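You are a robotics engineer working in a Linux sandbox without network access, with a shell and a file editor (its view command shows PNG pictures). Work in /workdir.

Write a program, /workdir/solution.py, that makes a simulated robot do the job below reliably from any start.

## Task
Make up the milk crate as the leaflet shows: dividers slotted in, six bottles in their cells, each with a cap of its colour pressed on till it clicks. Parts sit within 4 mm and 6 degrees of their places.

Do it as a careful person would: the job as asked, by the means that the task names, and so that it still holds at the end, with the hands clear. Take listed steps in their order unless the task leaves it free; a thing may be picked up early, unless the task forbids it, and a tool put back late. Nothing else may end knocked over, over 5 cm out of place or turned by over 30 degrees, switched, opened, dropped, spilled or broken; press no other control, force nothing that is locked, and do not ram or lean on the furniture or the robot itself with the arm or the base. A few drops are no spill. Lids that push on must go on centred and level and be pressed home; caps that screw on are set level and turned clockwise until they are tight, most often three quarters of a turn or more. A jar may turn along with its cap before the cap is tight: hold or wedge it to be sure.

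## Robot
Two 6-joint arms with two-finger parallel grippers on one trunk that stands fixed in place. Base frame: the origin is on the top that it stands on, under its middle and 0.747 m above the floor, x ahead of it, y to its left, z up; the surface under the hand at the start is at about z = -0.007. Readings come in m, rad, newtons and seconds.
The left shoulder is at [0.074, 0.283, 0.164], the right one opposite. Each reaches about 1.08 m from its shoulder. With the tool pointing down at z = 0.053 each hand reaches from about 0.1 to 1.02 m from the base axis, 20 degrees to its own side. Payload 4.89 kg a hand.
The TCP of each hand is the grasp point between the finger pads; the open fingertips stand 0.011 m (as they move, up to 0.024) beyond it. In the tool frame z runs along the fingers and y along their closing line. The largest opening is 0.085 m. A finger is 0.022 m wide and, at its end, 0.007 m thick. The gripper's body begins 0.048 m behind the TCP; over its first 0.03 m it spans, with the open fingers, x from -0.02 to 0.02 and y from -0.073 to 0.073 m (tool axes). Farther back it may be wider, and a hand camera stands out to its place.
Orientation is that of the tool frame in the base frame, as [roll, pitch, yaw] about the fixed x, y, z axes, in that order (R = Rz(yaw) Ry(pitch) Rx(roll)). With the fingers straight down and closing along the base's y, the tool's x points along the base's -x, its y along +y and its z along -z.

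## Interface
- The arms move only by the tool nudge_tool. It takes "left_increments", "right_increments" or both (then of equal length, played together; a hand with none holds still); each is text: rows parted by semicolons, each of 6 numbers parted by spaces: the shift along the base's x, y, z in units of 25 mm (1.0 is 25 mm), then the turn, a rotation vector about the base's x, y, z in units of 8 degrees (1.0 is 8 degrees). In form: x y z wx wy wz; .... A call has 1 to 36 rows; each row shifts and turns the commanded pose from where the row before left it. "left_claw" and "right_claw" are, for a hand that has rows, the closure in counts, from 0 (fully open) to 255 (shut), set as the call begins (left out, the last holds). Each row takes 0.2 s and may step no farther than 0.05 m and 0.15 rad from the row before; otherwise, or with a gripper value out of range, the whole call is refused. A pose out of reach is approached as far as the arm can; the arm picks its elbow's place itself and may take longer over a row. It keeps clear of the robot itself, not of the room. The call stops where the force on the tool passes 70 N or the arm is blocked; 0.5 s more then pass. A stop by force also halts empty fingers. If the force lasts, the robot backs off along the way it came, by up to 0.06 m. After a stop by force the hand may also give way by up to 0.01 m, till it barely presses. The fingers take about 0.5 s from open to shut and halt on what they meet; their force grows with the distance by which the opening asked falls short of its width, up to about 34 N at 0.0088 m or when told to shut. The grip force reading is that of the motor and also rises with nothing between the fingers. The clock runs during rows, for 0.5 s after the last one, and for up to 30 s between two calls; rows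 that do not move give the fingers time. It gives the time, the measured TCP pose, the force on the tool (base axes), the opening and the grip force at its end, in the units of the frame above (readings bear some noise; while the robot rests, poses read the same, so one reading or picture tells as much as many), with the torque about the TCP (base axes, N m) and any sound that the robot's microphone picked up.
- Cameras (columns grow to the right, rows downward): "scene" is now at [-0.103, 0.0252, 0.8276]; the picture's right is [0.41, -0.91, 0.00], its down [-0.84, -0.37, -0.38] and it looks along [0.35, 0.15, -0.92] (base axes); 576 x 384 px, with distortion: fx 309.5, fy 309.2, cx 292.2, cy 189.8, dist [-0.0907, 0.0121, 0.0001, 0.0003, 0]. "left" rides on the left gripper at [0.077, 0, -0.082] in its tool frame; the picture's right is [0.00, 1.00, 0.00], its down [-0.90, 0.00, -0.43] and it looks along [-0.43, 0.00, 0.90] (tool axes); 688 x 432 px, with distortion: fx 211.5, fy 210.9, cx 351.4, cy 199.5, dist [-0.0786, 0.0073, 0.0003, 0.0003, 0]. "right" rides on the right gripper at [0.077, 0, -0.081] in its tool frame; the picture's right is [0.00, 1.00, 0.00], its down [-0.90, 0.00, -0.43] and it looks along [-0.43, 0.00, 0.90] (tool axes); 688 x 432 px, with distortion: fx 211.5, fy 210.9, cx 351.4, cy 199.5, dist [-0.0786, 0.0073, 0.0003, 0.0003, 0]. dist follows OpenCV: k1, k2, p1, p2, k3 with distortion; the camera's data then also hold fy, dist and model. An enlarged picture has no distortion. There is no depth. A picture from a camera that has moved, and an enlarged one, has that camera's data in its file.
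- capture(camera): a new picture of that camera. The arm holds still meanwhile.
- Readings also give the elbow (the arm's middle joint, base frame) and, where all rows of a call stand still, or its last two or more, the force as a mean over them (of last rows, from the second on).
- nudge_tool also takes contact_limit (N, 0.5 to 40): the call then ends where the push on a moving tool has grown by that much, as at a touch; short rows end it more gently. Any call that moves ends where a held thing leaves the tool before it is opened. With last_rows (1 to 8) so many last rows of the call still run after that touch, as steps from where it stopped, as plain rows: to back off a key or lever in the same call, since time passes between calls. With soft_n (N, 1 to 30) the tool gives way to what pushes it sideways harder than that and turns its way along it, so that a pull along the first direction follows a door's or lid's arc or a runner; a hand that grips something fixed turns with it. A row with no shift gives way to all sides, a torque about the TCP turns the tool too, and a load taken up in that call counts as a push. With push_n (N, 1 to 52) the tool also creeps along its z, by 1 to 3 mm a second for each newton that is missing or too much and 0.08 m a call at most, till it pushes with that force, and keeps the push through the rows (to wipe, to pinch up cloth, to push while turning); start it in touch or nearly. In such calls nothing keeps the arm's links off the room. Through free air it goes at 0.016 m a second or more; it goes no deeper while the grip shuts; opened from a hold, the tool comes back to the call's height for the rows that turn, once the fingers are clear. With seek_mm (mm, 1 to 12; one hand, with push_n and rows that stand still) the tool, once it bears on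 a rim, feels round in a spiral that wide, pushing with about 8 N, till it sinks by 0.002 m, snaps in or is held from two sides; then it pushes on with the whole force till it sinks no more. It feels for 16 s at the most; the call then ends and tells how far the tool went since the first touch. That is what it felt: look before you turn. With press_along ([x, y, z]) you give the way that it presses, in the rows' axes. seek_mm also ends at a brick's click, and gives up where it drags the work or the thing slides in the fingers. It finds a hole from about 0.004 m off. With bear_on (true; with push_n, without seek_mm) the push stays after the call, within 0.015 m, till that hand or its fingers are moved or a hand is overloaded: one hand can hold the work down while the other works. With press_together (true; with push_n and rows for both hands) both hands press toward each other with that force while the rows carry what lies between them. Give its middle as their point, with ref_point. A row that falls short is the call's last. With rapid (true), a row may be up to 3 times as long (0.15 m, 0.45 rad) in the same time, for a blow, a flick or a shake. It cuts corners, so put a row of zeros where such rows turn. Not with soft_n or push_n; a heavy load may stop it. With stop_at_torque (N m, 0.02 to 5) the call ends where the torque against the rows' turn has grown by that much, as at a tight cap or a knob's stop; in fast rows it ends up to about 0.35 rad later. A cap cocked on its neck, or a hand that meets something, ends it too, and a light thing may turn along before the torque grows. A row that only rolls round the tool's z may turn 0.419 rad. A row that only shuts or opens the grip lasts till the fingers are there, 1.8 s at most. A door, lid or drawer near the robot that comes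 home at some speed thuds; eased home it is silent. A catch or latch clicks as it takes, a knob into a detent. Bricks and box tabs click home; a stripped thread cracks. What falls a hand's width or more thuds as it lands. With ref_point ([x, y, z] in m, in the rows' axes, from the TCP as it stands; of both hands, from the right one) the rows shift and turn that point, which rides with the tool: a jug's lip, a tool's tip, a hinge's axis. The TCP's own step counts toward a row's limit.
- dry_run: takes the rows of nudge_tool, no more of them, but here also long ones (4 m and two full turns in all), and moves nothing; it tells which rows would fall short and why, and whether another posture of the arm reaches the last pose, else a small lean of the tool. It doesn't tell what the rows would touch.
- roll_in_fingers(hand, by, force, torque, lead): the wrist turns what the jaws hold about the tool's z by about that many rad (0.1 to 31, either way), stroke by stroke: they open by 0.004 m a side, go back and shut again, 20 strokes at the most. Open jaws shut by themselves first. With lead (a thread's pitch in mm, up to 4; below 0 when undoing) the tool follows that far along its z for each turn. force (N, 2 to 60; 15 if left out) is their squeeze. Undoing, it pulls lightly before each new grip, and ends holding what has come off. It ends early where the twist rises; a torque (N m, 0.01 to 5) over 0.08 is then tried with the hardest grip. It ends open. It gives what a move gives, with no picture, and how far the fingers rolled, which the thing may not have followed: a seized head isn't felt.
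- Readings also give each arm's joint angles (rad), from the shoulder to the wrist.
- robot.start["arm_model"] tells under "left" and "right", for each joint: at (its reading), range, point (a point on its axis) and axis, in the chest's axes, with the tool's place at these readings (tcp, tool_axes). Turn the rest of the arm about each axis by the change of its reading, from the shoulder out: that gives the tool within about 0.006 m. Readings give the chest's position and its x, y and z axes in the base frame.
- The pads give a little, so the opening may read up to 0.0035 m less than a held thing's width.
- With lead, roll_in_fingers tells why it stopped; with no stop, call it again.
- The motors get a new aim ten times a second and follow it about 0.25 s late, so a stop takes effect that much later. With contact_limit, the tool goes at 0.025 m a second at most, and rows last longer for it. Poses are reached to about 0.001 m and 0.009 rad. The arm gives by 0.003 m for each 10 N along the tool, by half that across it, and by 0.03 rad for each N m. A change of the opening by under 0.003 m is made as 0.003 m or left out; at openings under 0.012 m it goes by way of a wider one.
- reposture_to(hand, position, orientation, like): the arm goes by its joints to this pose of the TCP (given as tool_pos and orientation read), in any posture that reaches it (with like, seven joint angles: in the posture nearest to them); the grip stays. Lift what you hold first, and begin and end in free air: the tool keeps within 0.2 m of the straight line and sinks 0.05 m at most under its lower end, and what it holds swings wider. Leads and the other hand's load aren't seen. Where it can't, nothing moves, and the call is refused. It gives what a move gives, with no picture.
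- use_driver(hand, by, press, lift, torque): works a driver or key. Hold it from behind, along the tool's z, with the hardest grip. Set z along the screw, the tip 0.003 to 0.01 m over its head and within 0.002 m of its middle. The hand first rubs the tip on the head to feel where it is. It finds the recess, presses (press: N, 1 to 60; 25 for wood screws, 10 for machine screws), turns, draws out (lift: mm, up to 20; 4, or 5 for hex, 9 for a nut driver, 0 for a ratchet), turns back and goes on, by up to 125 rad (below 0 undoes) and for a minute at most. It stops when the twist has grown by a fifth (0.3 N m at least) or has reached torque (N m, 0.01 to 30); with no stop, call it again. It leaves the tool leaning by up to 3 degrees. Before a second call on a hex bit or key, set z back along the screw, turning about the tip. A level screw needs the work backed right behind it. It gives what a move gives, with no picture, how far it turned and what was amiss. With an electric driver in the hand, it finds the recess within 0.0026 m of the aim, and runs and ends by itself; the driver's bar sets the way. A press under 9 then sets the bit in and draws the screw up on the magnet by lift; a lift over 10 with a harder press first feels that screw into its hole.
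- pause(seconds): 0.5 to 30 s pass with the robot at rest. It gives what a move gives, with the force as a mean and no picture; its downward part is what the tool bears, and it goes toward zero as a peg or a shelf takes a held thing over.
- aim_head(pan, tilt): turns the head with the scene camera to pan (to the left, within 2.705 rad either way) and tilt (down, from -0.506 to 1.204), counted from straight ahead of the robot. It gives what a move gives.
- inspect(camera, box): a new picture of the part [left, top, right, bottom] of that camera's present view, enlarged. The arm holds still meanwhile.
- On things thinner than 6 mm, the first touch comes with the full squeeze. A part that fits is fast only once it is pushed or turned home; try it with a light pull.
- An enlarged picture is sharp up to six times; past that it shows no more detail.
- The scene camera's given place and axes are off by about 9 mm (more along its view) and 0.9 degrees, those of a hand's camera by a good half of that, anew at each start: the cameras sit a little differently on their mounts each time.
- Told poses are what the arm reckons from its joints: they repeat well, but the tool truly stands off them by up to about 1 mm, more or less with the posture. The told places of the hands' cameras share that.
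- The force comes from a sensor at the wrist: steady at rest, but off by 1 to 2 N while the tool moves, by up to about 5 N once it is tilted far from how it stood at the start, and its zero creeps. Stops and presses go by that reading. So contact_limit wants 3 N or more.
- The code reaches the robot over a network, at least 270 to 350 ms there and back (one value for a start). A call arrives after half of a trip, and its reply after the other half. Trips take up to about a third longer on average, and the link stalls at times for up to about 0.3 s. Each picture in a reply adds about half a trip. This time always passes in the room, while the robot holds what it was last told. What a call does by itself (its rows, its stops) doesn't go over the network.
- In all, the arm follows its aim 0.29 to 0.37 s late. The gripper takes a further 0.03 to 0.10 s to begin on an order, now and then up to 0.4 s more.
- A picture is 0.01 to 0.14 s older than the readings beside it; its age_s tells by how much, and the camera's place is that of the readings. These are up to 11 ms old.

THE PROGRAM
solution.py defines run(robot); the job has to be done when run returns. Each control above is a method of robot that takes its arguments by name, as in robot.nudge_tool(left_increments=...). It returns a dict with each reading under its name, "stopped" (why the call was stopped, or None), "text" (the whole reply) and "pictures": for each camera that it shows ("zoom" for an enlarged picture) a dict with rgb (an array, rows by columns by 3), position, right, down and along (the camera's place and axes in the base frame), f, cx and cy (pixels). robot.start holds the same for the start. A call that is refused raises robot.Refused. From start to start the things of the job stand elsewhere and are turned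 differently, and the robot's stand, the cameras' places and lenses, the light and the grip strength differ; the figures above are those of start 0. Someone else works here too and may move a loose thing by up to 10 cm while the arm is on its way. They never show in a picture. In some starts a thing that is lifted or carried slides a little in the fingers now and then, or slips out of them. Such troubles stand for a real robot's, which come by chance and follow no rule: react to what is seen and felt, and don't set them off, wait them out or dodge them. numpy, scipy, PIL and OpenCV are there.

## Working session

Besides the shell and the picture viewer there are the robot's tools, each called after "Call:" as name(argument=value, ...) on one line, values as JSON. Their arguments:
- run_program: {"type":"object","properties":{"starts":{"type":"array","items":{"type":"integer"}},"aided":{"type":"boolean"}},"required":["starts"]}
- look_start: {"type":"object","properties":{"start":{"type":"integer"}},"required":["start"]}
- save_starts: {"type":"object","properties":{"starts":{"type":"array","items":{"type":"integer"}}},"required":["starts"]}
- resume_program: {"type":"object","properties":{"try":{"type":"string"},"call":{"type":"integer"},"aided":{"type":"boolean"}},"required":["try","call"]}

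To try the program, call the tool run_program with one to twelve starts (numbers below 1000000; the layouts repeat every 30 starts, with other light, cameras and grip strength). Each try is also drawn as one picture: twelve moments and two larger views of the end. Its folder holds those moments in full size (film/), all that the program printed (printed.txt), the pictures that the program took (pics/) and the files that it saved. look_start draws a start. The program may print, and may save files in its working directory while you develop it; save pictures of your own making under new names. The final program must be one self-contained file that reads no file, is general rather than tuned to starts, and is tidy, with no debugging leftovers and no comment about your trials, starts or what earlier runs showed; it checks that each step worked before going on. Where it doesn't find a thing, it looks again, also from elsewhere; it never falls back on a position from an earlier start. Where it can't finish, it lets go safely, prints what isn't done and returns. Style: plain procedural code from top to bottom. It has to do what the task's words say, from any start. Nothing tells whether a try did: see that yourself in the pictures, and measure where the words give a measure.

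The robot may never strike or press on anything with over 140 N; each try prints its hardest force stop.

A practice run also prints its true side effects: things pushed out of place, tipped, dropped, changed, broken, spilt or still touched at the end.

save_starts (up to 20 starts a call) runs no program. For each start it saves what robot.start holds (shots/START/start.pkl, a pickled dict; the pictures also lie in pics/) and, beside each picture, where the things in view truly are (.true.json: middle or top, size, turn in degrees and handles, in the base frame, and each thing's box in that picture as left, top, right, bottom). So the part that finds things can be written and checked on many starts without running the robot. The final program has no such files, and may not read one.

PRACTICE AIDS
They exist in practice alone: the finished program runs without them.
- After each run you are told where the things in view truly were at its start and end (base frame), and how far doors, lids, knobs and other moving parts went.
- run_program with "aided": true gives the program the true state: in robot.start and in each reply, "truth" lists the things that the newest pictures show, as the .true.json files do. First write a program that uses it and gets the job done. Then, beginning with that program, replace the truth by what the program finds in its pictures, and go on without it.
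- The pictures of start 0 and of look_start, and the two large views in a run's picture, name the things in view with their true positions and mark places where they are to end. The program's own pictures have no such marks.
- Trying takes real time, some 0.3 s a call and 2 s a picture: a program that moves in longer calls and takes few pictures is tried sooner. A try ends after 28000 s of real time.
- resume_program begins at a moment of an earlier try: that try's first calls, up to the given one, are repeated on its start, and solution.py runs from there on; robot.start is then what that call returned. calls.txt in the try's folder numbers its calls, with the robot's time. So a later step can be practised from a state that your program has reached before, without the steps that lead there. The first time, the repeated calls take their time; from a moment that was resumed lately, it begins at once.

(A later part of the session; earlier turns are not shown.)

```bash
cd /workdir; mkdir -p tmp; cat > tmp/mont.py <<'E'
import sys
from PIL import Image, ImageDraw
def mont(files, cols, out, scale=1.0, labels=None):
    ims=[Image.open(f).convert('RGB') if isinstance(f,str) else Image.fromarray(f) for f in files]
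    w=max(i.width for i in ims); h=max(i.height for i in ims)
    w=int(w*scale);h=int(h*scale)
    rows=(len(ims)+cols-1)//cols
    M=Image.new('RGB',(w*cols,h*rows))
    for k,i in enumerate(ims):
        i=i.resize((int(i.width*scale),int(i.height*scale)),Image.LANCZOS)
        if labels: ImageDraw.Draw(i).text((3,3),str(labels[k]),fill=(255,255,0))
        M.paste(i,((k%cols)*w,(k//cols)*h))
    M.save(out)
if __name__=='__main__':
    mont(sys.argv[4:],int(sys.argv[1]),sys.argv[2],float(sys.argv[3]),sys.argv[4:])
E
python3 tmp/mont.py 3 tmp/m1.png 1 shots/{0,1,2,3,4,5,6,7,8}/pics/000_scene.png
python3 tmp/mont.py 3 tmp/m2.png 1 shots/{9,10,11,12,13,14,15,16,17}/pics/000_scene.png
python3 tmp/mont.py 3 tmp/m3.png 1 shots/{19,20,21,22,23,24,25,26,27,29}/pics/000_scene.png
python3 - <<'E'
import json,glob,os,pickle
for s in range(30):
    if not os.path.exists(f'shots/{s}/start.pkl'): continue
    th={}
    for c in ['scene','left','right']:
        for t in json.load(open(f'shots/{s}/pics/000_{c}.true.json'))['things']:
            th[(t['name'],tuple(t['centre']))]=t
    st=pickle.load(open(f'shots/{s}/start.pkl','rb'))
    print('==',s,st['left_tool_pos'],st['right_tool_pos'],st['head pan, tilt'])
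    for k,t in sorted(th.items()):
        print('  ',t['name'][:14].replace(' bottle',''),t['centre'][:2],(t['size'],t['yaw'],t['foot_top_z']) if 'crate' in t['name'] or 'rack' in t['name'] or 'long' in t['name'] else '',end=';')
    print()
    print('   sizes',set((t['name'].split()[-1],tuple(t['size'])) for t in th.values()))
E
```

```text
== 0 [0.6122, 0.3396, 0.3416] [0.6534, -0.2818, 0.2723] [0.417, 1.178]
   blue ca [0.174, 0.195] ;   blue ca [0.256, 0.158] ;   divider rack [0.445, -0.154] ([0.12, 0.12, 0.024], -92.0, [-0.007, 0.017]);   green c [0.135, -0.122] ;   green c [0.436, -0.279] ;   long divider [0.49, -0.156] ([0.186, 0.004, 0.074], -92.0, [0.001, 0.075]);   milk crate [0.395, 0.071] ([0.204, 0.14, 0.066], -86.0, [-0.007, 0.059]);   red cap [0.232, -0.181] ;   red cap [0.319, -0.243] ;   semi-skimmed m [0.165, 0.49] ;   semi-skimmed m [0.411, 0.273] ;   short divider [0.4, -0.153] ;   short divider [0.445, -0.154] ;   skimmed milk b [0.355, 0.501] ;   whole milk bot [0.234, -0.042] ;   whole milk bot [0.401, 0.381] ;
   sizes {('divider', (0.122, 0.004, 0.074)), ('rack', (0.12, 0.12, 0.024)), ('crate', (0.204, 0.14, 0.066)), ('divider', (0.186, 0.004, 0.074)), ('cap', (0.044, 0.044, 0.014)), ('bottle', (0.056, 0.056, 0.146))}
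== 1 [0.5204, 0.2096, 0.2681] [0.5216, -0.2068, 0.3107] [0.017, 1.169]
   blue ca [0.151, 0.141] ;   blue ca [0.442, 0.072] ;   green c [0.207, -0.24] ;   green c [0.457, -0.028] ;   long divider [0.448, -0.216] ([0.186, 0.004, 0.074], -77.0, [0.002, 0.076]);   milk crate [0.299, -0.011] ([0.204, 0.14, 0.066], -72.0, [-0.006, 0.06]);   red cap [0.179, -0.141] ;   red cap [0.338, -0.354] ;   semi-skimmed m [0.201, 0.221] ;   semi-skimmed m [0.409, 0.237] ;   short divider [0.36, -0.235] ;   short divider [0.404, -0.225] ;   skimmed milk b [0.31, 0.292] ;   skimmed milk b [0.433, 0.32] ;   whole milk bot [0.034, 0.152] ;   whole milk bot [0.151, -0.031] ;
   sizes {('divider', (0.122, 0.004, 0.074)), ('crate', (0.204, 0.14, 0.066)), ('divider', (0.186, 0.004, 0.074)), ('cap', (0.044, 0.044, 0.014)), ('bottle', (0.056, 0.056, 0.146))}
== 2 [0.6535, 0.2816, 0.2669] [0.5703, -0.4718, 0.2672] [0.017, 1.216]
   divider rack [0.484, -0.302] ([0.12, 0.12, 0.024], -94.0, [-0.004, 0.02]);   green c [0.393, -0.46] ;   green c [0.403, -0.099] ;   leaflet [0.607, 0.453] ;   long divider [0.529, -0.305] ([0.186, 0.004, 0.074], -94.0, [0.004, 0.078]);   milk crate [0.256, -0.138] ([0.204, 0.14, 0.066], -52.0, [-0.004, 0.062]);   red cap [0.314, -0.35] ;   red cap [0.372, -0.007] ;   semi-skimmed m [0.057, 0.105] ;   semi-skimmed m [0.213, 0.22] ;   short divider [0.439, -0.299] ;   short divider [0.484, -0.302] ;   skimmed milk b [-0.088, -0.045] ;   skimmed milk b [0.247, 0.112] ;   whole milk bot [-0.059, 0.251] ;   whole milk bot [0.102, -0.172] ;
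   sizes {('divider', (0.122, 0.004, 0.074)), ('rack', (0.12, 0.12, 0.024)), ('crate', (0.204, 0.14, 0.066)), ('divider', (0.186, 0.004, 0.074)), ('cap', (0.044, 0.044, 0.014)), ('bottle', (0.056, 0.056, 0.146)), ('leaflet', (0.42, 0.193, 0.265))}
== 3 [0.5935, 0.2565, 0.2721] [0.5461, -0.2578, 0.2919] [0.049, 1.093]
   blue ca [0.27, -0.227] ;   blue ca [0.309, -0.417] ;   green c [0.167, -0.236] ;   green c [0.315, -0.338] ;   long divider [0.436, -0.188] ([0.186, 0.004, 0.074], -75.0, [0.0, 0.074]);   milk crate [0.248, 0.038] ([0.204, 0.14, 0.066], 93.0, [-0.008, 0.058]);   red cap [0.163, -0.139] ;   red cap [0.457, -0.055] ;   semi-skimmed m [0.064, 0.15] ;   semi-skimmed m [0.428, 0.401] ;   short divider [0.349, -0.211] ;   short divider [0.393, -0.2] ;   skimmed milk b [0.282, 0.242] ;   skimmed milk b [0.378, 0.279] ;   whole milk bot [0.267, 0.367] ;   whole milk bot [0.409, 0.091] ;
   sizes {('divider', (0.122, 0.004, 0.074)), ('crate', (0.204, 0.14, 0.066)), ('divider', (0.186, 0.004, 0.074)), ('cap', (0.044, 0.044, 0.014)), ('bottle', (0.056, 0.056, 0.146))}
== 4 [0.5074, 0.4467, 0.2997] [0.4745, -0.0145, 0.2887] [0.384, 1.182]
   blue ca [0.184, -0.203] ;   blue ca [0.289, 0.036] ;   green c [0.27, -0.312] ;   green c [0.382, 0.04] ;   long divider [0.399, -0.111] ([0.186, 0.004, 0.074], -60.0, [0.001, 0.075]);   milk crate [0.263, 0.161] ([0.204, 0.14, 0.066], -174.0, [-0.007, 0.059]);   red cap [0.094, -0.061] ;   red cap [0.209, -0.049] ;   semi-skimmed m [0.078, 0.165] ;   semi-skimmed m [0.228, 0.438] ;   short divider [0.32, -0.155] ;   short divider [0.36, -0.133] ;   skimmed milk b [-0.125, 0.259] ;   skimmed milk b [0.048, 0.546] ;   whole milk bot [0.233, 0.306] ;   whole milk bot [0.427, 0.414] ;
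   sizes {('divider', (0.122, 0.004, 0.074)), ('crate', (0.204, 0.14, 0.066)), ('divider', (0.186, 0.004, 0.074)), ('cap', (0.044, 0.044, 0.014)), ('bottle', (0.056, 0.056, 0.146))}
== 5 [0.6615, 0.2624, 0.2872] [0.5211, -0.208, 0.2732] [0.014, 1.082]
   blue ca [0.293, -0.222] ;   blue ca [0.312, -0.288] ;   green c [0.356, -0.197] ;   green c [0.463, -0.38] ;   long divider [0.525, -0.21] ([0.186, 0.004, 0.074], -80.0, [0.008, 0.082]);   milk crate [0.325, -0.039] ([0.204, 0.14, 0.066], -83.0, [0.0, 0.066]);   red cap [0.102, -0.257] ;   red cap [0.142, -0.082] ;   semi-skimmed m [0.235, 0.371] ;   semi-skimmed m [0.431, 0.147] ;   short divider [0.436, -0.226] ;   short divider [0.481, -0.218] ;   skimmed milk b [0.148, 0.016] ;   skimmed milk b [0.174, 0.252] ;   whole milk bot [0.126, 0.145] ;   whole milk bot [0.238, 0.164] ;
   sizes {('divider', (0.122, 0.004, 0.074)), ('crate', (0.204, 0.14, 0.066)), ('divider', (0.186, 0.004, 0.074)), ('cap', (0.044, 0.044, 0.014)), ('bottle', (0.056, 0.056, 0.146))}
== 6 [0.4745, -0.0238, 0.2694] [0.5053, -0.5876, 0.2927] [-0.187, 1.117]
   blue ca [0.219, -0.269] ;   blue ca [0.304, -0.285] ;   green c [0.148, -0.277] ;   green c [0.424, -0.121] ;   long divider [0.482, -0.294] ([0.186, 0.004, 0.074], -79.0, [-0.001, 0.073]);   milk crate [0.239, -0.082] ([0.204, 0.14, 0.066], -23.0, [-0.009, 0.057]);   red cap [0.178, -0.459] ;   red cap [0.32, -0.389] ;   semi-skimmed m [0.324, 0.209] ;   semi-skimmed m [0.445, 0.237] ;   short divider [0.394, -0.312] ;   short divider [0.438, -0.303] ;   skimmed milk b [0.118, 0.077] ;   skimmed milk b [0.244, 0.088] ;   whole milk bot [0.254, 0.279] ;   whole milk bot [0.414, 0.041] ;
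   sizes {('divider', (0.122, 0.004, 0.074)), ('crate', (0.204, 0.14, 0.066)), ('divider', (0.186, 0.004, 0.074)), ('cap', (0.044, 0.044, 0.014)), ('bottle', (0.056, 0.056, 0.146))}
== 7 [0.5551, 0.0804, 0.3318] [0.653, -0.2818, 0.2725] [-0.218, 1.134]
   blue ca [0.379, -0.442] ;   green c [0.289, -0.467] ;   green c [0.4, -0.143] ;   leaflet [0.612, -0.1] ;   long divider [0.463, -0.289] ([0.186, 0.004, 0.074], -96.0, [0.006, 0.08]);   milk crate [0.246, -0.028] ([0.204, 0.14, 0.066], -170.0, [-0.002, 0.064]);   red cap [0.279, -0.265] ;   red cap [0.322, -0.15] ;   semi-skimmed m [0.255, 0.263] ;   semi-skimmed m [0.435, 0.1] ;   short divider [0.373, -0.279] ;   short divider [0.418, -0.284] ;   skimmed milk b [0.136, 0.215] ;   skimmed milk b [0.437, -0.057] ;   whole milk bot [0.122, 0.106] ;   whole milk bot [0.324, 0.175] ;
   sizes {('divider', (0.122, 0.004, 0.074)), ('crate', (0.204, 0.14, 0.066)), ('divider', (0.186, 0.004, 0.074)), ('cap', (0.044, 0.044, 0.014)), ('bottle', (0.056, 0.056, 0.146)), ('leaflet', (0.42, 0.193, 0.265))}
== 8 [0.5564, 0.0696, 0.2926] [0.6535, -0.2823, 0.2715] [0.009, 1.14]
   blue ca [0.283, -0.285] ;   blue ca [0.636, -0.299] ;   green c [0.334, -0.447] ;   green c [0.398, -0.398] ;   long divider [0.506, -0.232] ([0.186, 0.004, 0.074], -69.0, [-0.001, 0.073]);   milk crate [0.327, -0.049] ([0.204, 0.14, 0.066], -66.0, [-0.009, 0.057]);   red cap [0.195, -0.315] ;   red cap [0.479, -0.015] ;   semi-skimmed m [0.243, 0.14] ;   semi-skimmed m [0.379, 0.161] ;   short divider [0.422, -0.264] ;   short divider [0.464, -0.248] ;   skimmed milk b [0.043, 0.14] ;   skimmed milk b [0.156, 0.309] ;   whole milk bot [0.141, -0.099] ;   whole milk bot [0.218, 0.305] ;
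   sizes {('divider', (0.122, 0.004, 0.074)), ('crate', (0.204, 0.14, 0.066)), ('divider', (0.186, 0.004, 0.074)), ('cap', (0.044, 0.044, 0.014)), ('bottle', (0.056, 0.056, 0.146))}
== 9 [0.5539, 0.0888, 0.3204] [0.6534, -0.2819, 0.2717] [-0.049, 1.108]
   blue ca [0.349, -0.197] ;   blue ca [0.596, -0.252] ;   green c [0.161, -0.265] ;   green c [0.281, -0.414] ;   long divider [0.487, -0.317] ([0.186, 0.004, 0.074], -86.0, [0.0, 0.074]);   milk crate [0.188, -0.066] ([0.204, 0.14, 0.066], -77.0, [-0.008, 0.058]);   red cap [0.267, -0.229] ;   red cap [0.326, 0.006] ;   semi-skimmed m [0.114, 0.115] ;   semi-skimmed m [0.178, 0.332] ;   short divider [0.397, -0.324] ;   short divider [0.442, -0.321] ;   skimmed milk b [0.387, 0.143] ;   skimmed milk b [0.463, 0.286] ;   whole milk bot [0.351, 0.265] ;   whole milk bot [0.434, 0.024] ;
   sizes {('divider', (0.122, 0.004, 0.074)), ('crate', (0.204, 0.14, 0.066)), ('divider', (0.186, 0.004, 0.074)), ('cap', (0.044, 0.044, 0.014)), ('bottle', (0.056, 0.056, 0.146))}
== 10 [0.6233, 0.3861, 0.2479] [0.6535, -0.282, 0.2722] [0.304, 1.185]
   blue ca [0.073, 0.082] ;   blue ca [0.203, -0.312] ;   green c [0.077, -0.214] ;   green c [0.162, -0.155] ;   leaflet [0.609, 0.061] ;   long divider [0.449, -0.186] ([0.186, 0.004, 0.074], -94.0, [0.002, 0.076]);   milk crate [0.367, 0.088] ([0.204, 0.14, 0.066], 39.0, [-0.006, 0.06]);   red cap [0.181, -0.053] ;   red cap [0.246, -0.237] ;   semi-skimmed m [0.305, 0.277] ;   semi-skimmed m [0.447, 0.537] ;   short divider [0.359, -0.18] ;   short divider [0.404, -0.183] ;   skimmed milk b [0.334, 0.369] ;   skimmed milk b [0.512, 0.345] ;   whole milk bot [0.166, 0.131] ;
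   sizes {('divider', (0.122, 0.004, 0.074)), ('crate', (0.204, 0.14, 0.066)), ('divider', (0.186, 0.004, 0.074)), ('cap', (0.044, 0.044, 0.014)), ('bottle', (0.056, 0.056, 0.146)), ('leaflet', (0.42, 0.193, 0.265))}
== 11 [0.6088, 0.2305, 0.3386] [0.6578, -0.2899, 0.3061] [-0.154, 1.133]
   blue ca [0.167, -0.063] ;   blue ca [0.471, -0.099] ;   green c [0.229, -0.196] ;   green c [0.268, -0.298] ;   leaflet [0.614, 0.013] ;   long divider [0.434, -0.265] ([0.186, 0.004, 0.074], -104.0, [0.0, 0.074]);   milk crate [0.319, -0.023] ([0.204, 0.14, 0.066], -69.0, [-0.008, 0.058]);   red cap [0.459, 0.012] ;   semi-skimmed m [0.215, 0.315] ;   semi-skimmed m [0.248, 0.189] ;   short divider [0.347, -0.243] ;   short divider [0.39, -0.254] ;   skimmed milk b [0.051, 0.119] ;   skimmed milk b [0.1, 0.035] ;   whole milk bot [0.421, 0.173] ;   whole milk bot [0.438, 0.284] ;
   sizes {('divider', (0.122, 0.004, 0.074)), ('crate', (0.204, 0.14, 0.066)), ('divider', (0.186, 0.004, 0.074)), ('cap', (0.044, 0.044, 0.014)), ('bottle', (0.056, 0.056, 0.146)), ('leaflet', (0.42, 0.193, 0.265))}
== 12 [0.327, 0.2857, 0.1682] [0.3272, -0.2858, 0.1684] [0.152, 1.101]
   blue ca [0.37, -0.172] ;   blue ca [0.422, 0.116] ;   divider rack [0.433, -0.298] ([0.12, 0.12, 0.024], -87.0, [-0.003, 0.021]);   green c [0.235, -0.272] ;   long divider [0.478, -0.295] ([0.186, 0.004, 0.074], -87.0, [0.005, 0.079]);   milk crate [0.305, -0.029] ([0.204, 0.14, 0.066], -88.0, [-0.003, 0.063]);   red cap [0.114, 0.044] ;   red cap [0.34, -0.449] ;   semi-skimmed m [0.224, 0.421] ;   semi-skimmed m [0.332, 0.319] ;   short divider [0.388, -0.3] ;   short divider [0.433, -0.298] ;   skimmed milk b [0.178, -0.054] ;   skimmed milk b [0.359, 0.218] ;   whole milk bot [0.163, 0.185] ;   whole milk bot [0.456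, 0.248] ;
   sizes {('divider', (0.122, 0.004, 0.074)), ('rack', (0.12, 0.12, 0.024)), ('crate', (0.204, 0.14, 0.066)), ('divider', (0.186, 0.004, 0.074)), ('cap', (0.044, 0.044, 0.014)), ('bottle', (0.056, 0.056, 0.146))}
== 13 [0.5473, 0.1227, 0.2538] [0.5742, -0.3126, 0.3136] [0.079, 1.154]
   blue ca [0.079, -0.222] ;   blue ca [0.313, -0.28] ;   green c [0.237, -0.212] ;   leaflet [0.627, 0.034] ;   long divider [0.503, -0.199] ([0.186, 0.004, 0.074], -72.0, [0.006, 0.08]);   milk crate [0.368, -0.003] ([0.204, 0.14, 0.066], 28.0, [-0.002, 0.064]);   red cap [0.187, 0.121] ;   red cap [0.482, -0.379] ;   semi-skimmed m [0.198, 0.31] ;   semi-skimmed m [0.456, 0.316] ;   short divider [0.418, -0.227] ;   short divider [0.461, -0.213] ;   skimmed milk b [0.258, 0.186] ;   skimmed milk b [0.362, 0.169] ;   whole milk bot [-0.007, 0.189] ;   whole milk bot [0.184, -0.072] ;
   sizes {('divider', (0.122, 0.004, 0.074)), ('crate', (0.204, 0.14, 0.066)), ('divider', (0.186, 0.004, 0.074)), ('cap', (0.044, 0.044, 0.014)), ('bottle', (0.056, 0.056, 0.146)), ('leaflet', (0.42, 0.193, 0.265))}
== 14 [0.3186, 0.2219, 0.2232] [0.6531, -0.2817, 0.2718] [0.14, 1.037]
   blue ca [0.418, -0.349] ;   blue ca [0.437, -0.011] ;   green c [0.162, -0.22] ;   green c [0.163, -0.301] ;   long divider [0.411, -0.205] ([0.186, 0.004, 0.074], -119.0, [-0.002, 0.072]);   milk crate [0.327, 0.053] ([0.204, 0.14, 0.066], -100.0, [-0.01, 0.056]);   red cap [0.18, 0.1] ;   red cap [0.235, -0.088] ;   semi-skimmed m [0.243, 0.354] ;   semi-skimmed m [0.439, 0.499] ;   short divider [0.332, -0.162] ;   short divider [0.372, -0.184] ;   skimmed milk b [0.304, 0.494] ;   skimmed milk b [0.417, 0.273] ;   whole milk bot [0.156, 0.276] ;   whole milk bot [0.579, 0.308] ;
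   sizes {('divider', (0.122, 0.004, 0.074)), ('crate', (0.204, 0.14, 0.066)), ('divider', (0.186, 0.004, 0.074)), ('cap', (0.044, 0.044, 0.014)), ('bottle', (0.056, 0.056, 0.146))}
== 15 [0.3269, 0.2858, 0.1682] [0.327, -0.2859, 0.1683] [0.302, 1.206]
   blue ca [0.216, -0.223] ;   blue ca [0.285, -0.102] ;   green c [0.125, -0.147] ;   green c [0.312, -0.221] ;   long divider [0.461, -0.131] ([0.186, 0.004, 0.074], -76.0, [0.001, 0.075]);   milk crate [0.328, 0.096] ([0.204, 0.14, 0.066], -48.0, [-0.007, 0.059]);   red cap [0.109, -0.028] ;   red cap [0.333, -0.317] ;   semi-skimmed m [0.189, 0.331] ;   semi-skimmed m [0.211, 0.439] ;   short divider [0.374, -0.153] ;   short divider [0.418, -0.142] ;   skimmed milk b [-0.001, 0.085] ;   skimmed milk b [0.309, 0.443] ;   whole milk bot [0.147, 0.094] ;   whole milk bot [0.327, 0.326] ;
   sizes {('divider', (0.122, 0.004, 0.074)), ('crate', (0.204, 0.14, 0.066)), ('divider', (0.186, 0.004, 0.074)), ('cap', (0.044, 0.044, 0.014)), ('bottle', (0.056, 0.056, 0.146))}
== 16 [0.5566, -0.0706, 0.3052] [0.3132, -0.7858, 0.3516] [-0.042, 1.166]
   blue ca [0.085, -0.089] ;   blue ca [0.223, -0.295] ;   green c [0.075, -0.305] ;   green c [0.371, -0.471] ;   long divider [0.431, -0.332] ([0.186, 0.004, 0.074], -83.0, [0.003, 0.077]);   milk crate [0.324, -0.145] ([0.204, 0.14, 0.066], -173.0, [-0.005, 0.061]);   red cap [0.086, -0.195] ;   red cap [0.269, -0.399] ;   semi-skimmed m [0.248, 0.149] ;   semi-skimmed m [0.354, 0.164] ;   short divider [0.342, -0.343] ;   short divider [0.386, -0.337] ;   skimmed milk b [0.032, 0.154] ;   skimmed milk b [0.224, 0.045] ;   whole milk bot [0.218, 0.337] ;   whole milk bot [0.35, 0.005] ;
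   sizes {('divider', (0.122, 0.004, 0.074)), ('crate', (0.204, 0.14, 0.066)), ('divider', (0.186, 0.004, 0.074)), ('cap', (0.044, 0.044, 0.014)), ('bottle', (0.056, 0.056, 0.146))}
== 17 [0.5126, 0.2278, 0.2826] [0.6537, -0.2817, 0.2718] [0.283, 1.115]
   blue ca [0.217, -0.213] ;   blue ca [0.445, 0.051] ;   green c [0.137, -0.04] ;   green c [0.304, -0.332] ;   long divider [0.453, -0.21] ([0.186, 0.004, 0.074], -97.0, [0.008, 0.082]);   milk crate [0.322, 0.034] ([0.204, 0.14, 0.066], -93.0, [0.0, 0.066]);   red cap [0.163, 0.085] ;   red cap [0.296, -0.132] ;   semi-skimmed m [0.28, 0.283] ;   semi-skimmed m [0.473, 0.388] ;   short divider [0.363, -0.199] ;   short divider [0.408, -0.205] ;   skimmed milk b [0.219, 0.507] ;   skimmed milk b [0.403, 0.189] ;   whole milk bot [0.132, 0.209] ;   whole milk bot [0.534, 0.222] ;
   sizes {('divider', (0.122, 0.004, 0.074)), ('crate', (0.204, 0.14, 0.066)), ('divider', (0.186, 0.004, 0.074)), ('cap', (0.044, 0.044, 0.014)), ('bottle', (0.056, 0.056, 0.146))}
== 19 [0.5459, 0.1303, 0.3469] [0.5569, -0.3277, 0.2996] [0.052, 1.063]
   blue ca [0.121, -0.033] ;   blue ca [0.406, 0.034] ;   green c [0.277, -0.444] ;   green c [0.395, -0.393] ;   long divider [0.411, -0.228] ([0.186, 0.004, 0.074], -90.0, [-0.001, 0.073]);   milk crate [0.285, -0.018] ([0.204, 0.14, 0.066], -99.0, [-0.009, 0.057]);   red cap [0.161, -0.212] ;   red cap [0.247, -0.291] ;   semi-skimmed m [0.23, 0.223] ;   semi-skimmed m [0.392, 0.451] ;   short divider [0.321, -0.229] ;   short divider [0.366, -0.228] ;   skimmed milk b [0.209, 0.392] ;   skimmed milk b [0.331, 0.187] ;   whole milk bot [0.157, 0.06] ;   whole milk bot [0.378, 0.325] ;
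   sizes {('divider', (0.122, 0.004, 0.074)), ('crate', (0.204, 0.14, 0.066)), ('divider', (0.186, 0.004, 0.074)), ('cap', (0.044, 0.044, 0.014)), ('bottle', (0.056, 0.056, 0.146))}
== 20 [0.5414, 0.1466, 0.3325] [0.5637, -0.3652, 0.2996] [0.148, 1.049]
   blue ca [0.212, -0.195] ;   blue ca [0.215, -0.083] ;   green c [0.402, -0.402] ;   green c [0.503, -0.403] ;   long divider [0.395, -0.235] ([0.186, 0.004, 0.074], -91.0, [0.001, 0.075]);   milk crate [0.297, 0.033] ([0.204, 0.14, 0.066], -2.0, [-0.007, 0.059]);   red cap [0.333, -0.101] ;   red cap [0.447, -0.062] ;   semi-skimmed m [0.142, 0.197] ;   semi-skimmed m [0.392, 0.392] ;   short divider [0.305, -0.234] ;   short divider [0.35, -0.235] ;   skimmed milk b [0.432, 0.168] ;   skimmed milk b [0.53, 0.257] ;   whole milk bot [0.239, 0.226] ;   whole milk bot [0.265, 0.325] ;
   sizes {('divider', (0.122, 0.004, 0.074)), ('crate', (0.204, 0.14, 0.066)), ('divider', (0.186, 0.004, 0.074)), ('cap', (0.044, 0.044, 0.014)), ('bottle', (0.056, 0.056, 0.146))}
== 21 [0.5274, 0.3269, 0.2549] [0.6535, -0.282, 0.2718] [0.185, 1.155]
   blue ca [0.446, -0.299] ;   green c [0.25, -0.319] ;   green c [0.325, -0.065] ;   leaflet [0.573, 0.065] ;   leaflet [0.822, 0.403] ;   long divider [0.427, -0.16] ([0.186, 0.004, 0.074], -76.0, [0.007, 0.081]);   milk crate [0.29, 0.092] ([0.204, 0.14, 0.066], -81.0, [-0.001, 0.065]);   red cap [0.09, -0.143] ;   red cap [0.24, -0.08] ;   semi-skimmed m [0.225, 0.367] ;   short divider [0.339, -0.182] ;   short divider [0.383, -0.171] ;   skimmed milk b [0.073, 0.085] ;   skimmed milk b [0.215, 0.289] ;   whole milk bot [-0.044, 0.268] ;   whole milk bot [0.154, 0.005] ;
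   sizes {('divider', (0.122, 0.004, 0.074)), ('crate', (0.204, 0.14, 0.066)), ('divider', (0.186, 0.004, 0.074)), ('cap', (0.044, 0.044, 0.014)), ('bottle', (0.056, 0.056, 0.146)), ('leaflet', (0.42, 0.193, 0.265))}
== 22 [0.587, 0.3981, 0.2829] [0.5572, -0.065, 0.2617] [0.372, 1.126]
   blue ca [0.097, -0.167] ;   blue ca [0.367, 0.047] ;   green c [0.222, -0.268] ;   green c [0.238, 0.069] ;   leaflet [0.615, 0.075] ;   long divider [0.426, -0.164] ([0.186, 0.004, 0.074], -106.0, [0.002, 0.076]);   milk crate [0.396, 0.17] ([0.204, 0.14, 0.066], -177.0, [-0.006, 0.06]);   red cap [0.186, 0.182] ;   red cap [0.348, -0.027] ;   semi-skimmed m [0.198, 0.574] ;   semi-skimmed m [0.468, 0.344] ;   short divider [0.339, -0.139] ;   short divider [0.382, -0.151] ;   skimmed milk b [0.325, 0.349] ;   skimmed milk b [0.458, 0.029] ;   whole milk bot [0.141, 0.028] ;
   sizes {('divider', (0.122, 0.004, 0.074)), ('crate', (0.204, 0.14, 0.066)), ('divider', (0.186, 0.004, 0.074)), ('cap', (0.044, 0.044, 0.014)), ('bottle', (0.056, 0.056, 0.146)), ('leaflet', (0.42, 0.193, 0.265))}
== 23 [0.5381, 0.1594, 0.2685] [0.4985, -0.2556, 0.329] [0.11, 1.11]
   blue ca [0.148, -0.016] ;   blue ca [0.236, -0.103] ;   green c [0.065, -0.148] ;   green c [0.164, -0.338] ;   long divider [0.46, -0.296] ([0.186, 0.004, 0.074], -100.0, [0.006, 0.08]);   milk crate [0.394, -0.035] ([0.204, 0.14, 0.066], 97.0, [-0.002, 0.064]);   red cap [0.171, -0.229] ;   red cap [0.241, 0.049] ;   semi-skimmed m [0.325, 0.431] ;   semi-skimmed m [0.477, 0.174] ;   short divider [0.371, -0.281] ;   short divider [0.416, -0.289] ;   skimmed milk b [0.261, 0.339] ;   skimmed milk b [0.388, 0.152] ;   whole milk bot [0.219, 0.22] ;   whole milk bot [0.541, 0.322] ;
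   sizes {('divider', (0.122, 0.004, 0.074)), ('crate', (0.204, 0.14, 0.066)), ('divider', (0.186, 0.004, 0.074)), ('cap', (0.044, 0.044, 0.014)), ('bottle', (0.056, 0.056, 0.146))}
== 24 [0.2827, 0.2663, 0.2634] [0.6531, -0.282, 0.272] [0.068, 1.141]
   blue ca [0.009, -0.297] ;   blue ca [0.269, -0.057] ;   green c [0.081, -0.076] ;   green c [0.107, 0.072] ;   long divider [0.33, -0.179] ([0.186, 0.004, 0.074], -101.0, [0.002, 0.076]);   milk crate [0.385, 0.083] ([0.204, 0.14, 0.066], -94.0, [-0.006, 0.06]);   red cap [0.071, -0.218] ;   red cap [0.207, 0.001] ;   semi-skimmed m [0.285, 0.514] ;   semi-skimmed m [0.415, 0.418] ;   short divider [0.242, -0.162] ;   short divider [0.286, -0.17] ;   skimmed milk b [0.17, 0.241] ;   skimmed milk b [0.32, 0.286] ;   whole milk bot [0.212, 0.14] ;   whole milk bot [0.25, 0.429] ;
   sizes {('divider', (0.122, 0.004, 0.074)), ('crate', (0.204, 0.14, 0.066)), ('divider', (0.186, 0.004, 0.074)), ('cap', (0.044, 0.044, 0.014)), ('bottle', (0.056, 0.056, 0.146))}
== 25 [0.3848, -0.0522, 0.295] [0.4809, -0.5067, 0.337] [-0.195, 1.183]
   blue ca [0.222, -0.385] ;   blue ca [0.296, 0.061] ;   green c [0.304, -0.329] ;   green c [0.335, -0.525] ;   long divider [0.486, -0.223] ([0.186, 0.004, 0.074], -57.0, [0.006, 0.08]);   milk crate [0.236, -0.101] ([0.204, 0.14, 0.066], -62.0, [-0.002, 0.064]);   red cap [0.107, -0.208] ;   red cap [0.129, -0.289] ;   semi-skimmed m [-0.055, -0.13] ;   semi-skimmed m [0.041, 0.144] ;   short divider [0.41, -0.272] ;   short divider [0.448, -0.248] ;   skimmed milk b [0.21, 0.27] ;   skimmed milk b [0.382, -0.084] ;   whole milk bot [0.035, -0.097] ;   whole milk bot [0.099, 0.064] ;
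   sizes {('divider', (0.122, 0.004, 0.074)), ('crate', (0.204, 0.14, 0.066)), ('divider', (0.186, 0.004, 0.074)), ('cap', (0.044, 0.044, 0.014)), ('bottle', (0.056, 0.056, 0.146))}
== 26 [0.5378, 0.1602, 0.2756] [0.6343, -0.4382, 0.301] [0.052, 1.182]
   blue ca [0.039, -0.088] ;   blue ca [0.136, -0.151] ;   green c [0.125, -0.253] ;   green c [0.408, -0.321] ;   long divider [0.32, -0.34] ([0.186, 0.004, 0.074], -112.0, [0.003, 0.077]);   milk crate [0.275, -0.046] ([0.204, 0.14, 0.066], -95.0, [-0.005, 0.061]);   red cap [0.104, 0.054] ;   red cap [0.4, -0.144] ;   semi-skimmed m [0.219, 0.321] ;   semi-skimmed m [0.388, 0.372] ;   short divider [0.237, -0.306] ;   short divider [0.278, -0.323] ;   skimmed milk b [0.256, 0.215] ;   skimmed milk b [0.366, 0.232] ;   whole milk bot [0.303, 0.466] ;   whole milk bot [0.333, 0.121] ;
   sizes {('divider', (0.122, 0.004, 0.074)), ('crate', (0.204, 0.14, 0.066)), ('divider', (0.186, 0.004, 0.074)), ('cap', (0.044, 0.044, 0.014)), ('bottle', (0.056, 0.056, 0.146))}
== 27 [0.644, 0.0655, 0.2448] [0.6533, -0.2819, 0.2719] [0.017, 1.105]
   blue ca [0.139, -0.278] ;   blue ca [0.419, -0.198] ;   green c [0.277, -0.316] ;   green c [0.332, -0.45] ;   leaflet [0.629, -0.09] ;   long divider [0.492, -0.338] ([0.186, 0.004, 0.074], -92.0, [-0.001, 0.073]);   milk crate [0.317, -0.027] ([0.204, 0.14, 0.066], -87.0, [-0.009, 0.057]);   red cap [0.173, -0.147] ;   semi-skimmed m [0.134, 0.179] ;   semi-skimmed m [0.302, 0.308] ;   short divider [0.402, -0.335] ;   short divider [0.447, -0.336] ;   skimmed milk b [0.324, 0.159] ;   skimmed milk b [0.462, -0.065] ;   whole milk bot [0.137, -0.059] ;   whole milk bot [0.471, 0.201] ;
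   sizes {('divider', (0.122, 0.004, 0.074)), ('crate', (0.204, 0.14, 0.066)), ('divider', (0.186, 0.004, 0.074)), ('cap', (0.044, 0.044, 0.014)), ('bottle', (0.056, 0.056, 0.146)), ('leaflet', (0.42, 0.193, 0.265))}
== 29 [0.4669, -0.0869, 0.3091] [0.4116, -0.5151, 0.3411] [-0.278, 1.169]
   blue ca [0.127, -0.237] ;   blue ca [0.154, -0.139] ;   green c [0.207, -0.533] ;   green c [0.213, -0.42] ;   long divider [0.437, -0.393] ([0.186, 0.004, 0.074], -87.0, [0.0, 0.074]);   milk crate [0.345, -0.146] ([0.204, 0.14, 0.066], -178.0, [-0.008, 0.058]);   red cap [0.257, -0.036] ;   red cap [0.29, -0.585] ;   semi-skimmed m [0.022, 0.151] ;   semi-skimmed m [0.492, 0.267] ;   short divider [0.347, -0.398] ;   short divider [0.392, -0.396] ;   skimmed milk b [0.267, 0.22] ;   skimmed milk b [0.377, -0.007] ;   whole milk bot [0.177, 0.033] ;   whole milk bot [0.317, 0.102] ;
   sizes {('divider', (0.122, 0.004, 0.074)), ('crate', (0.204, 0.14, 0.066)), ('divider', (0.186, 0.004, 0.074)), ('cap', (0.044, 0.044, 0.014)), ('bottle', (0.056, 0.056, 0.146))}
```

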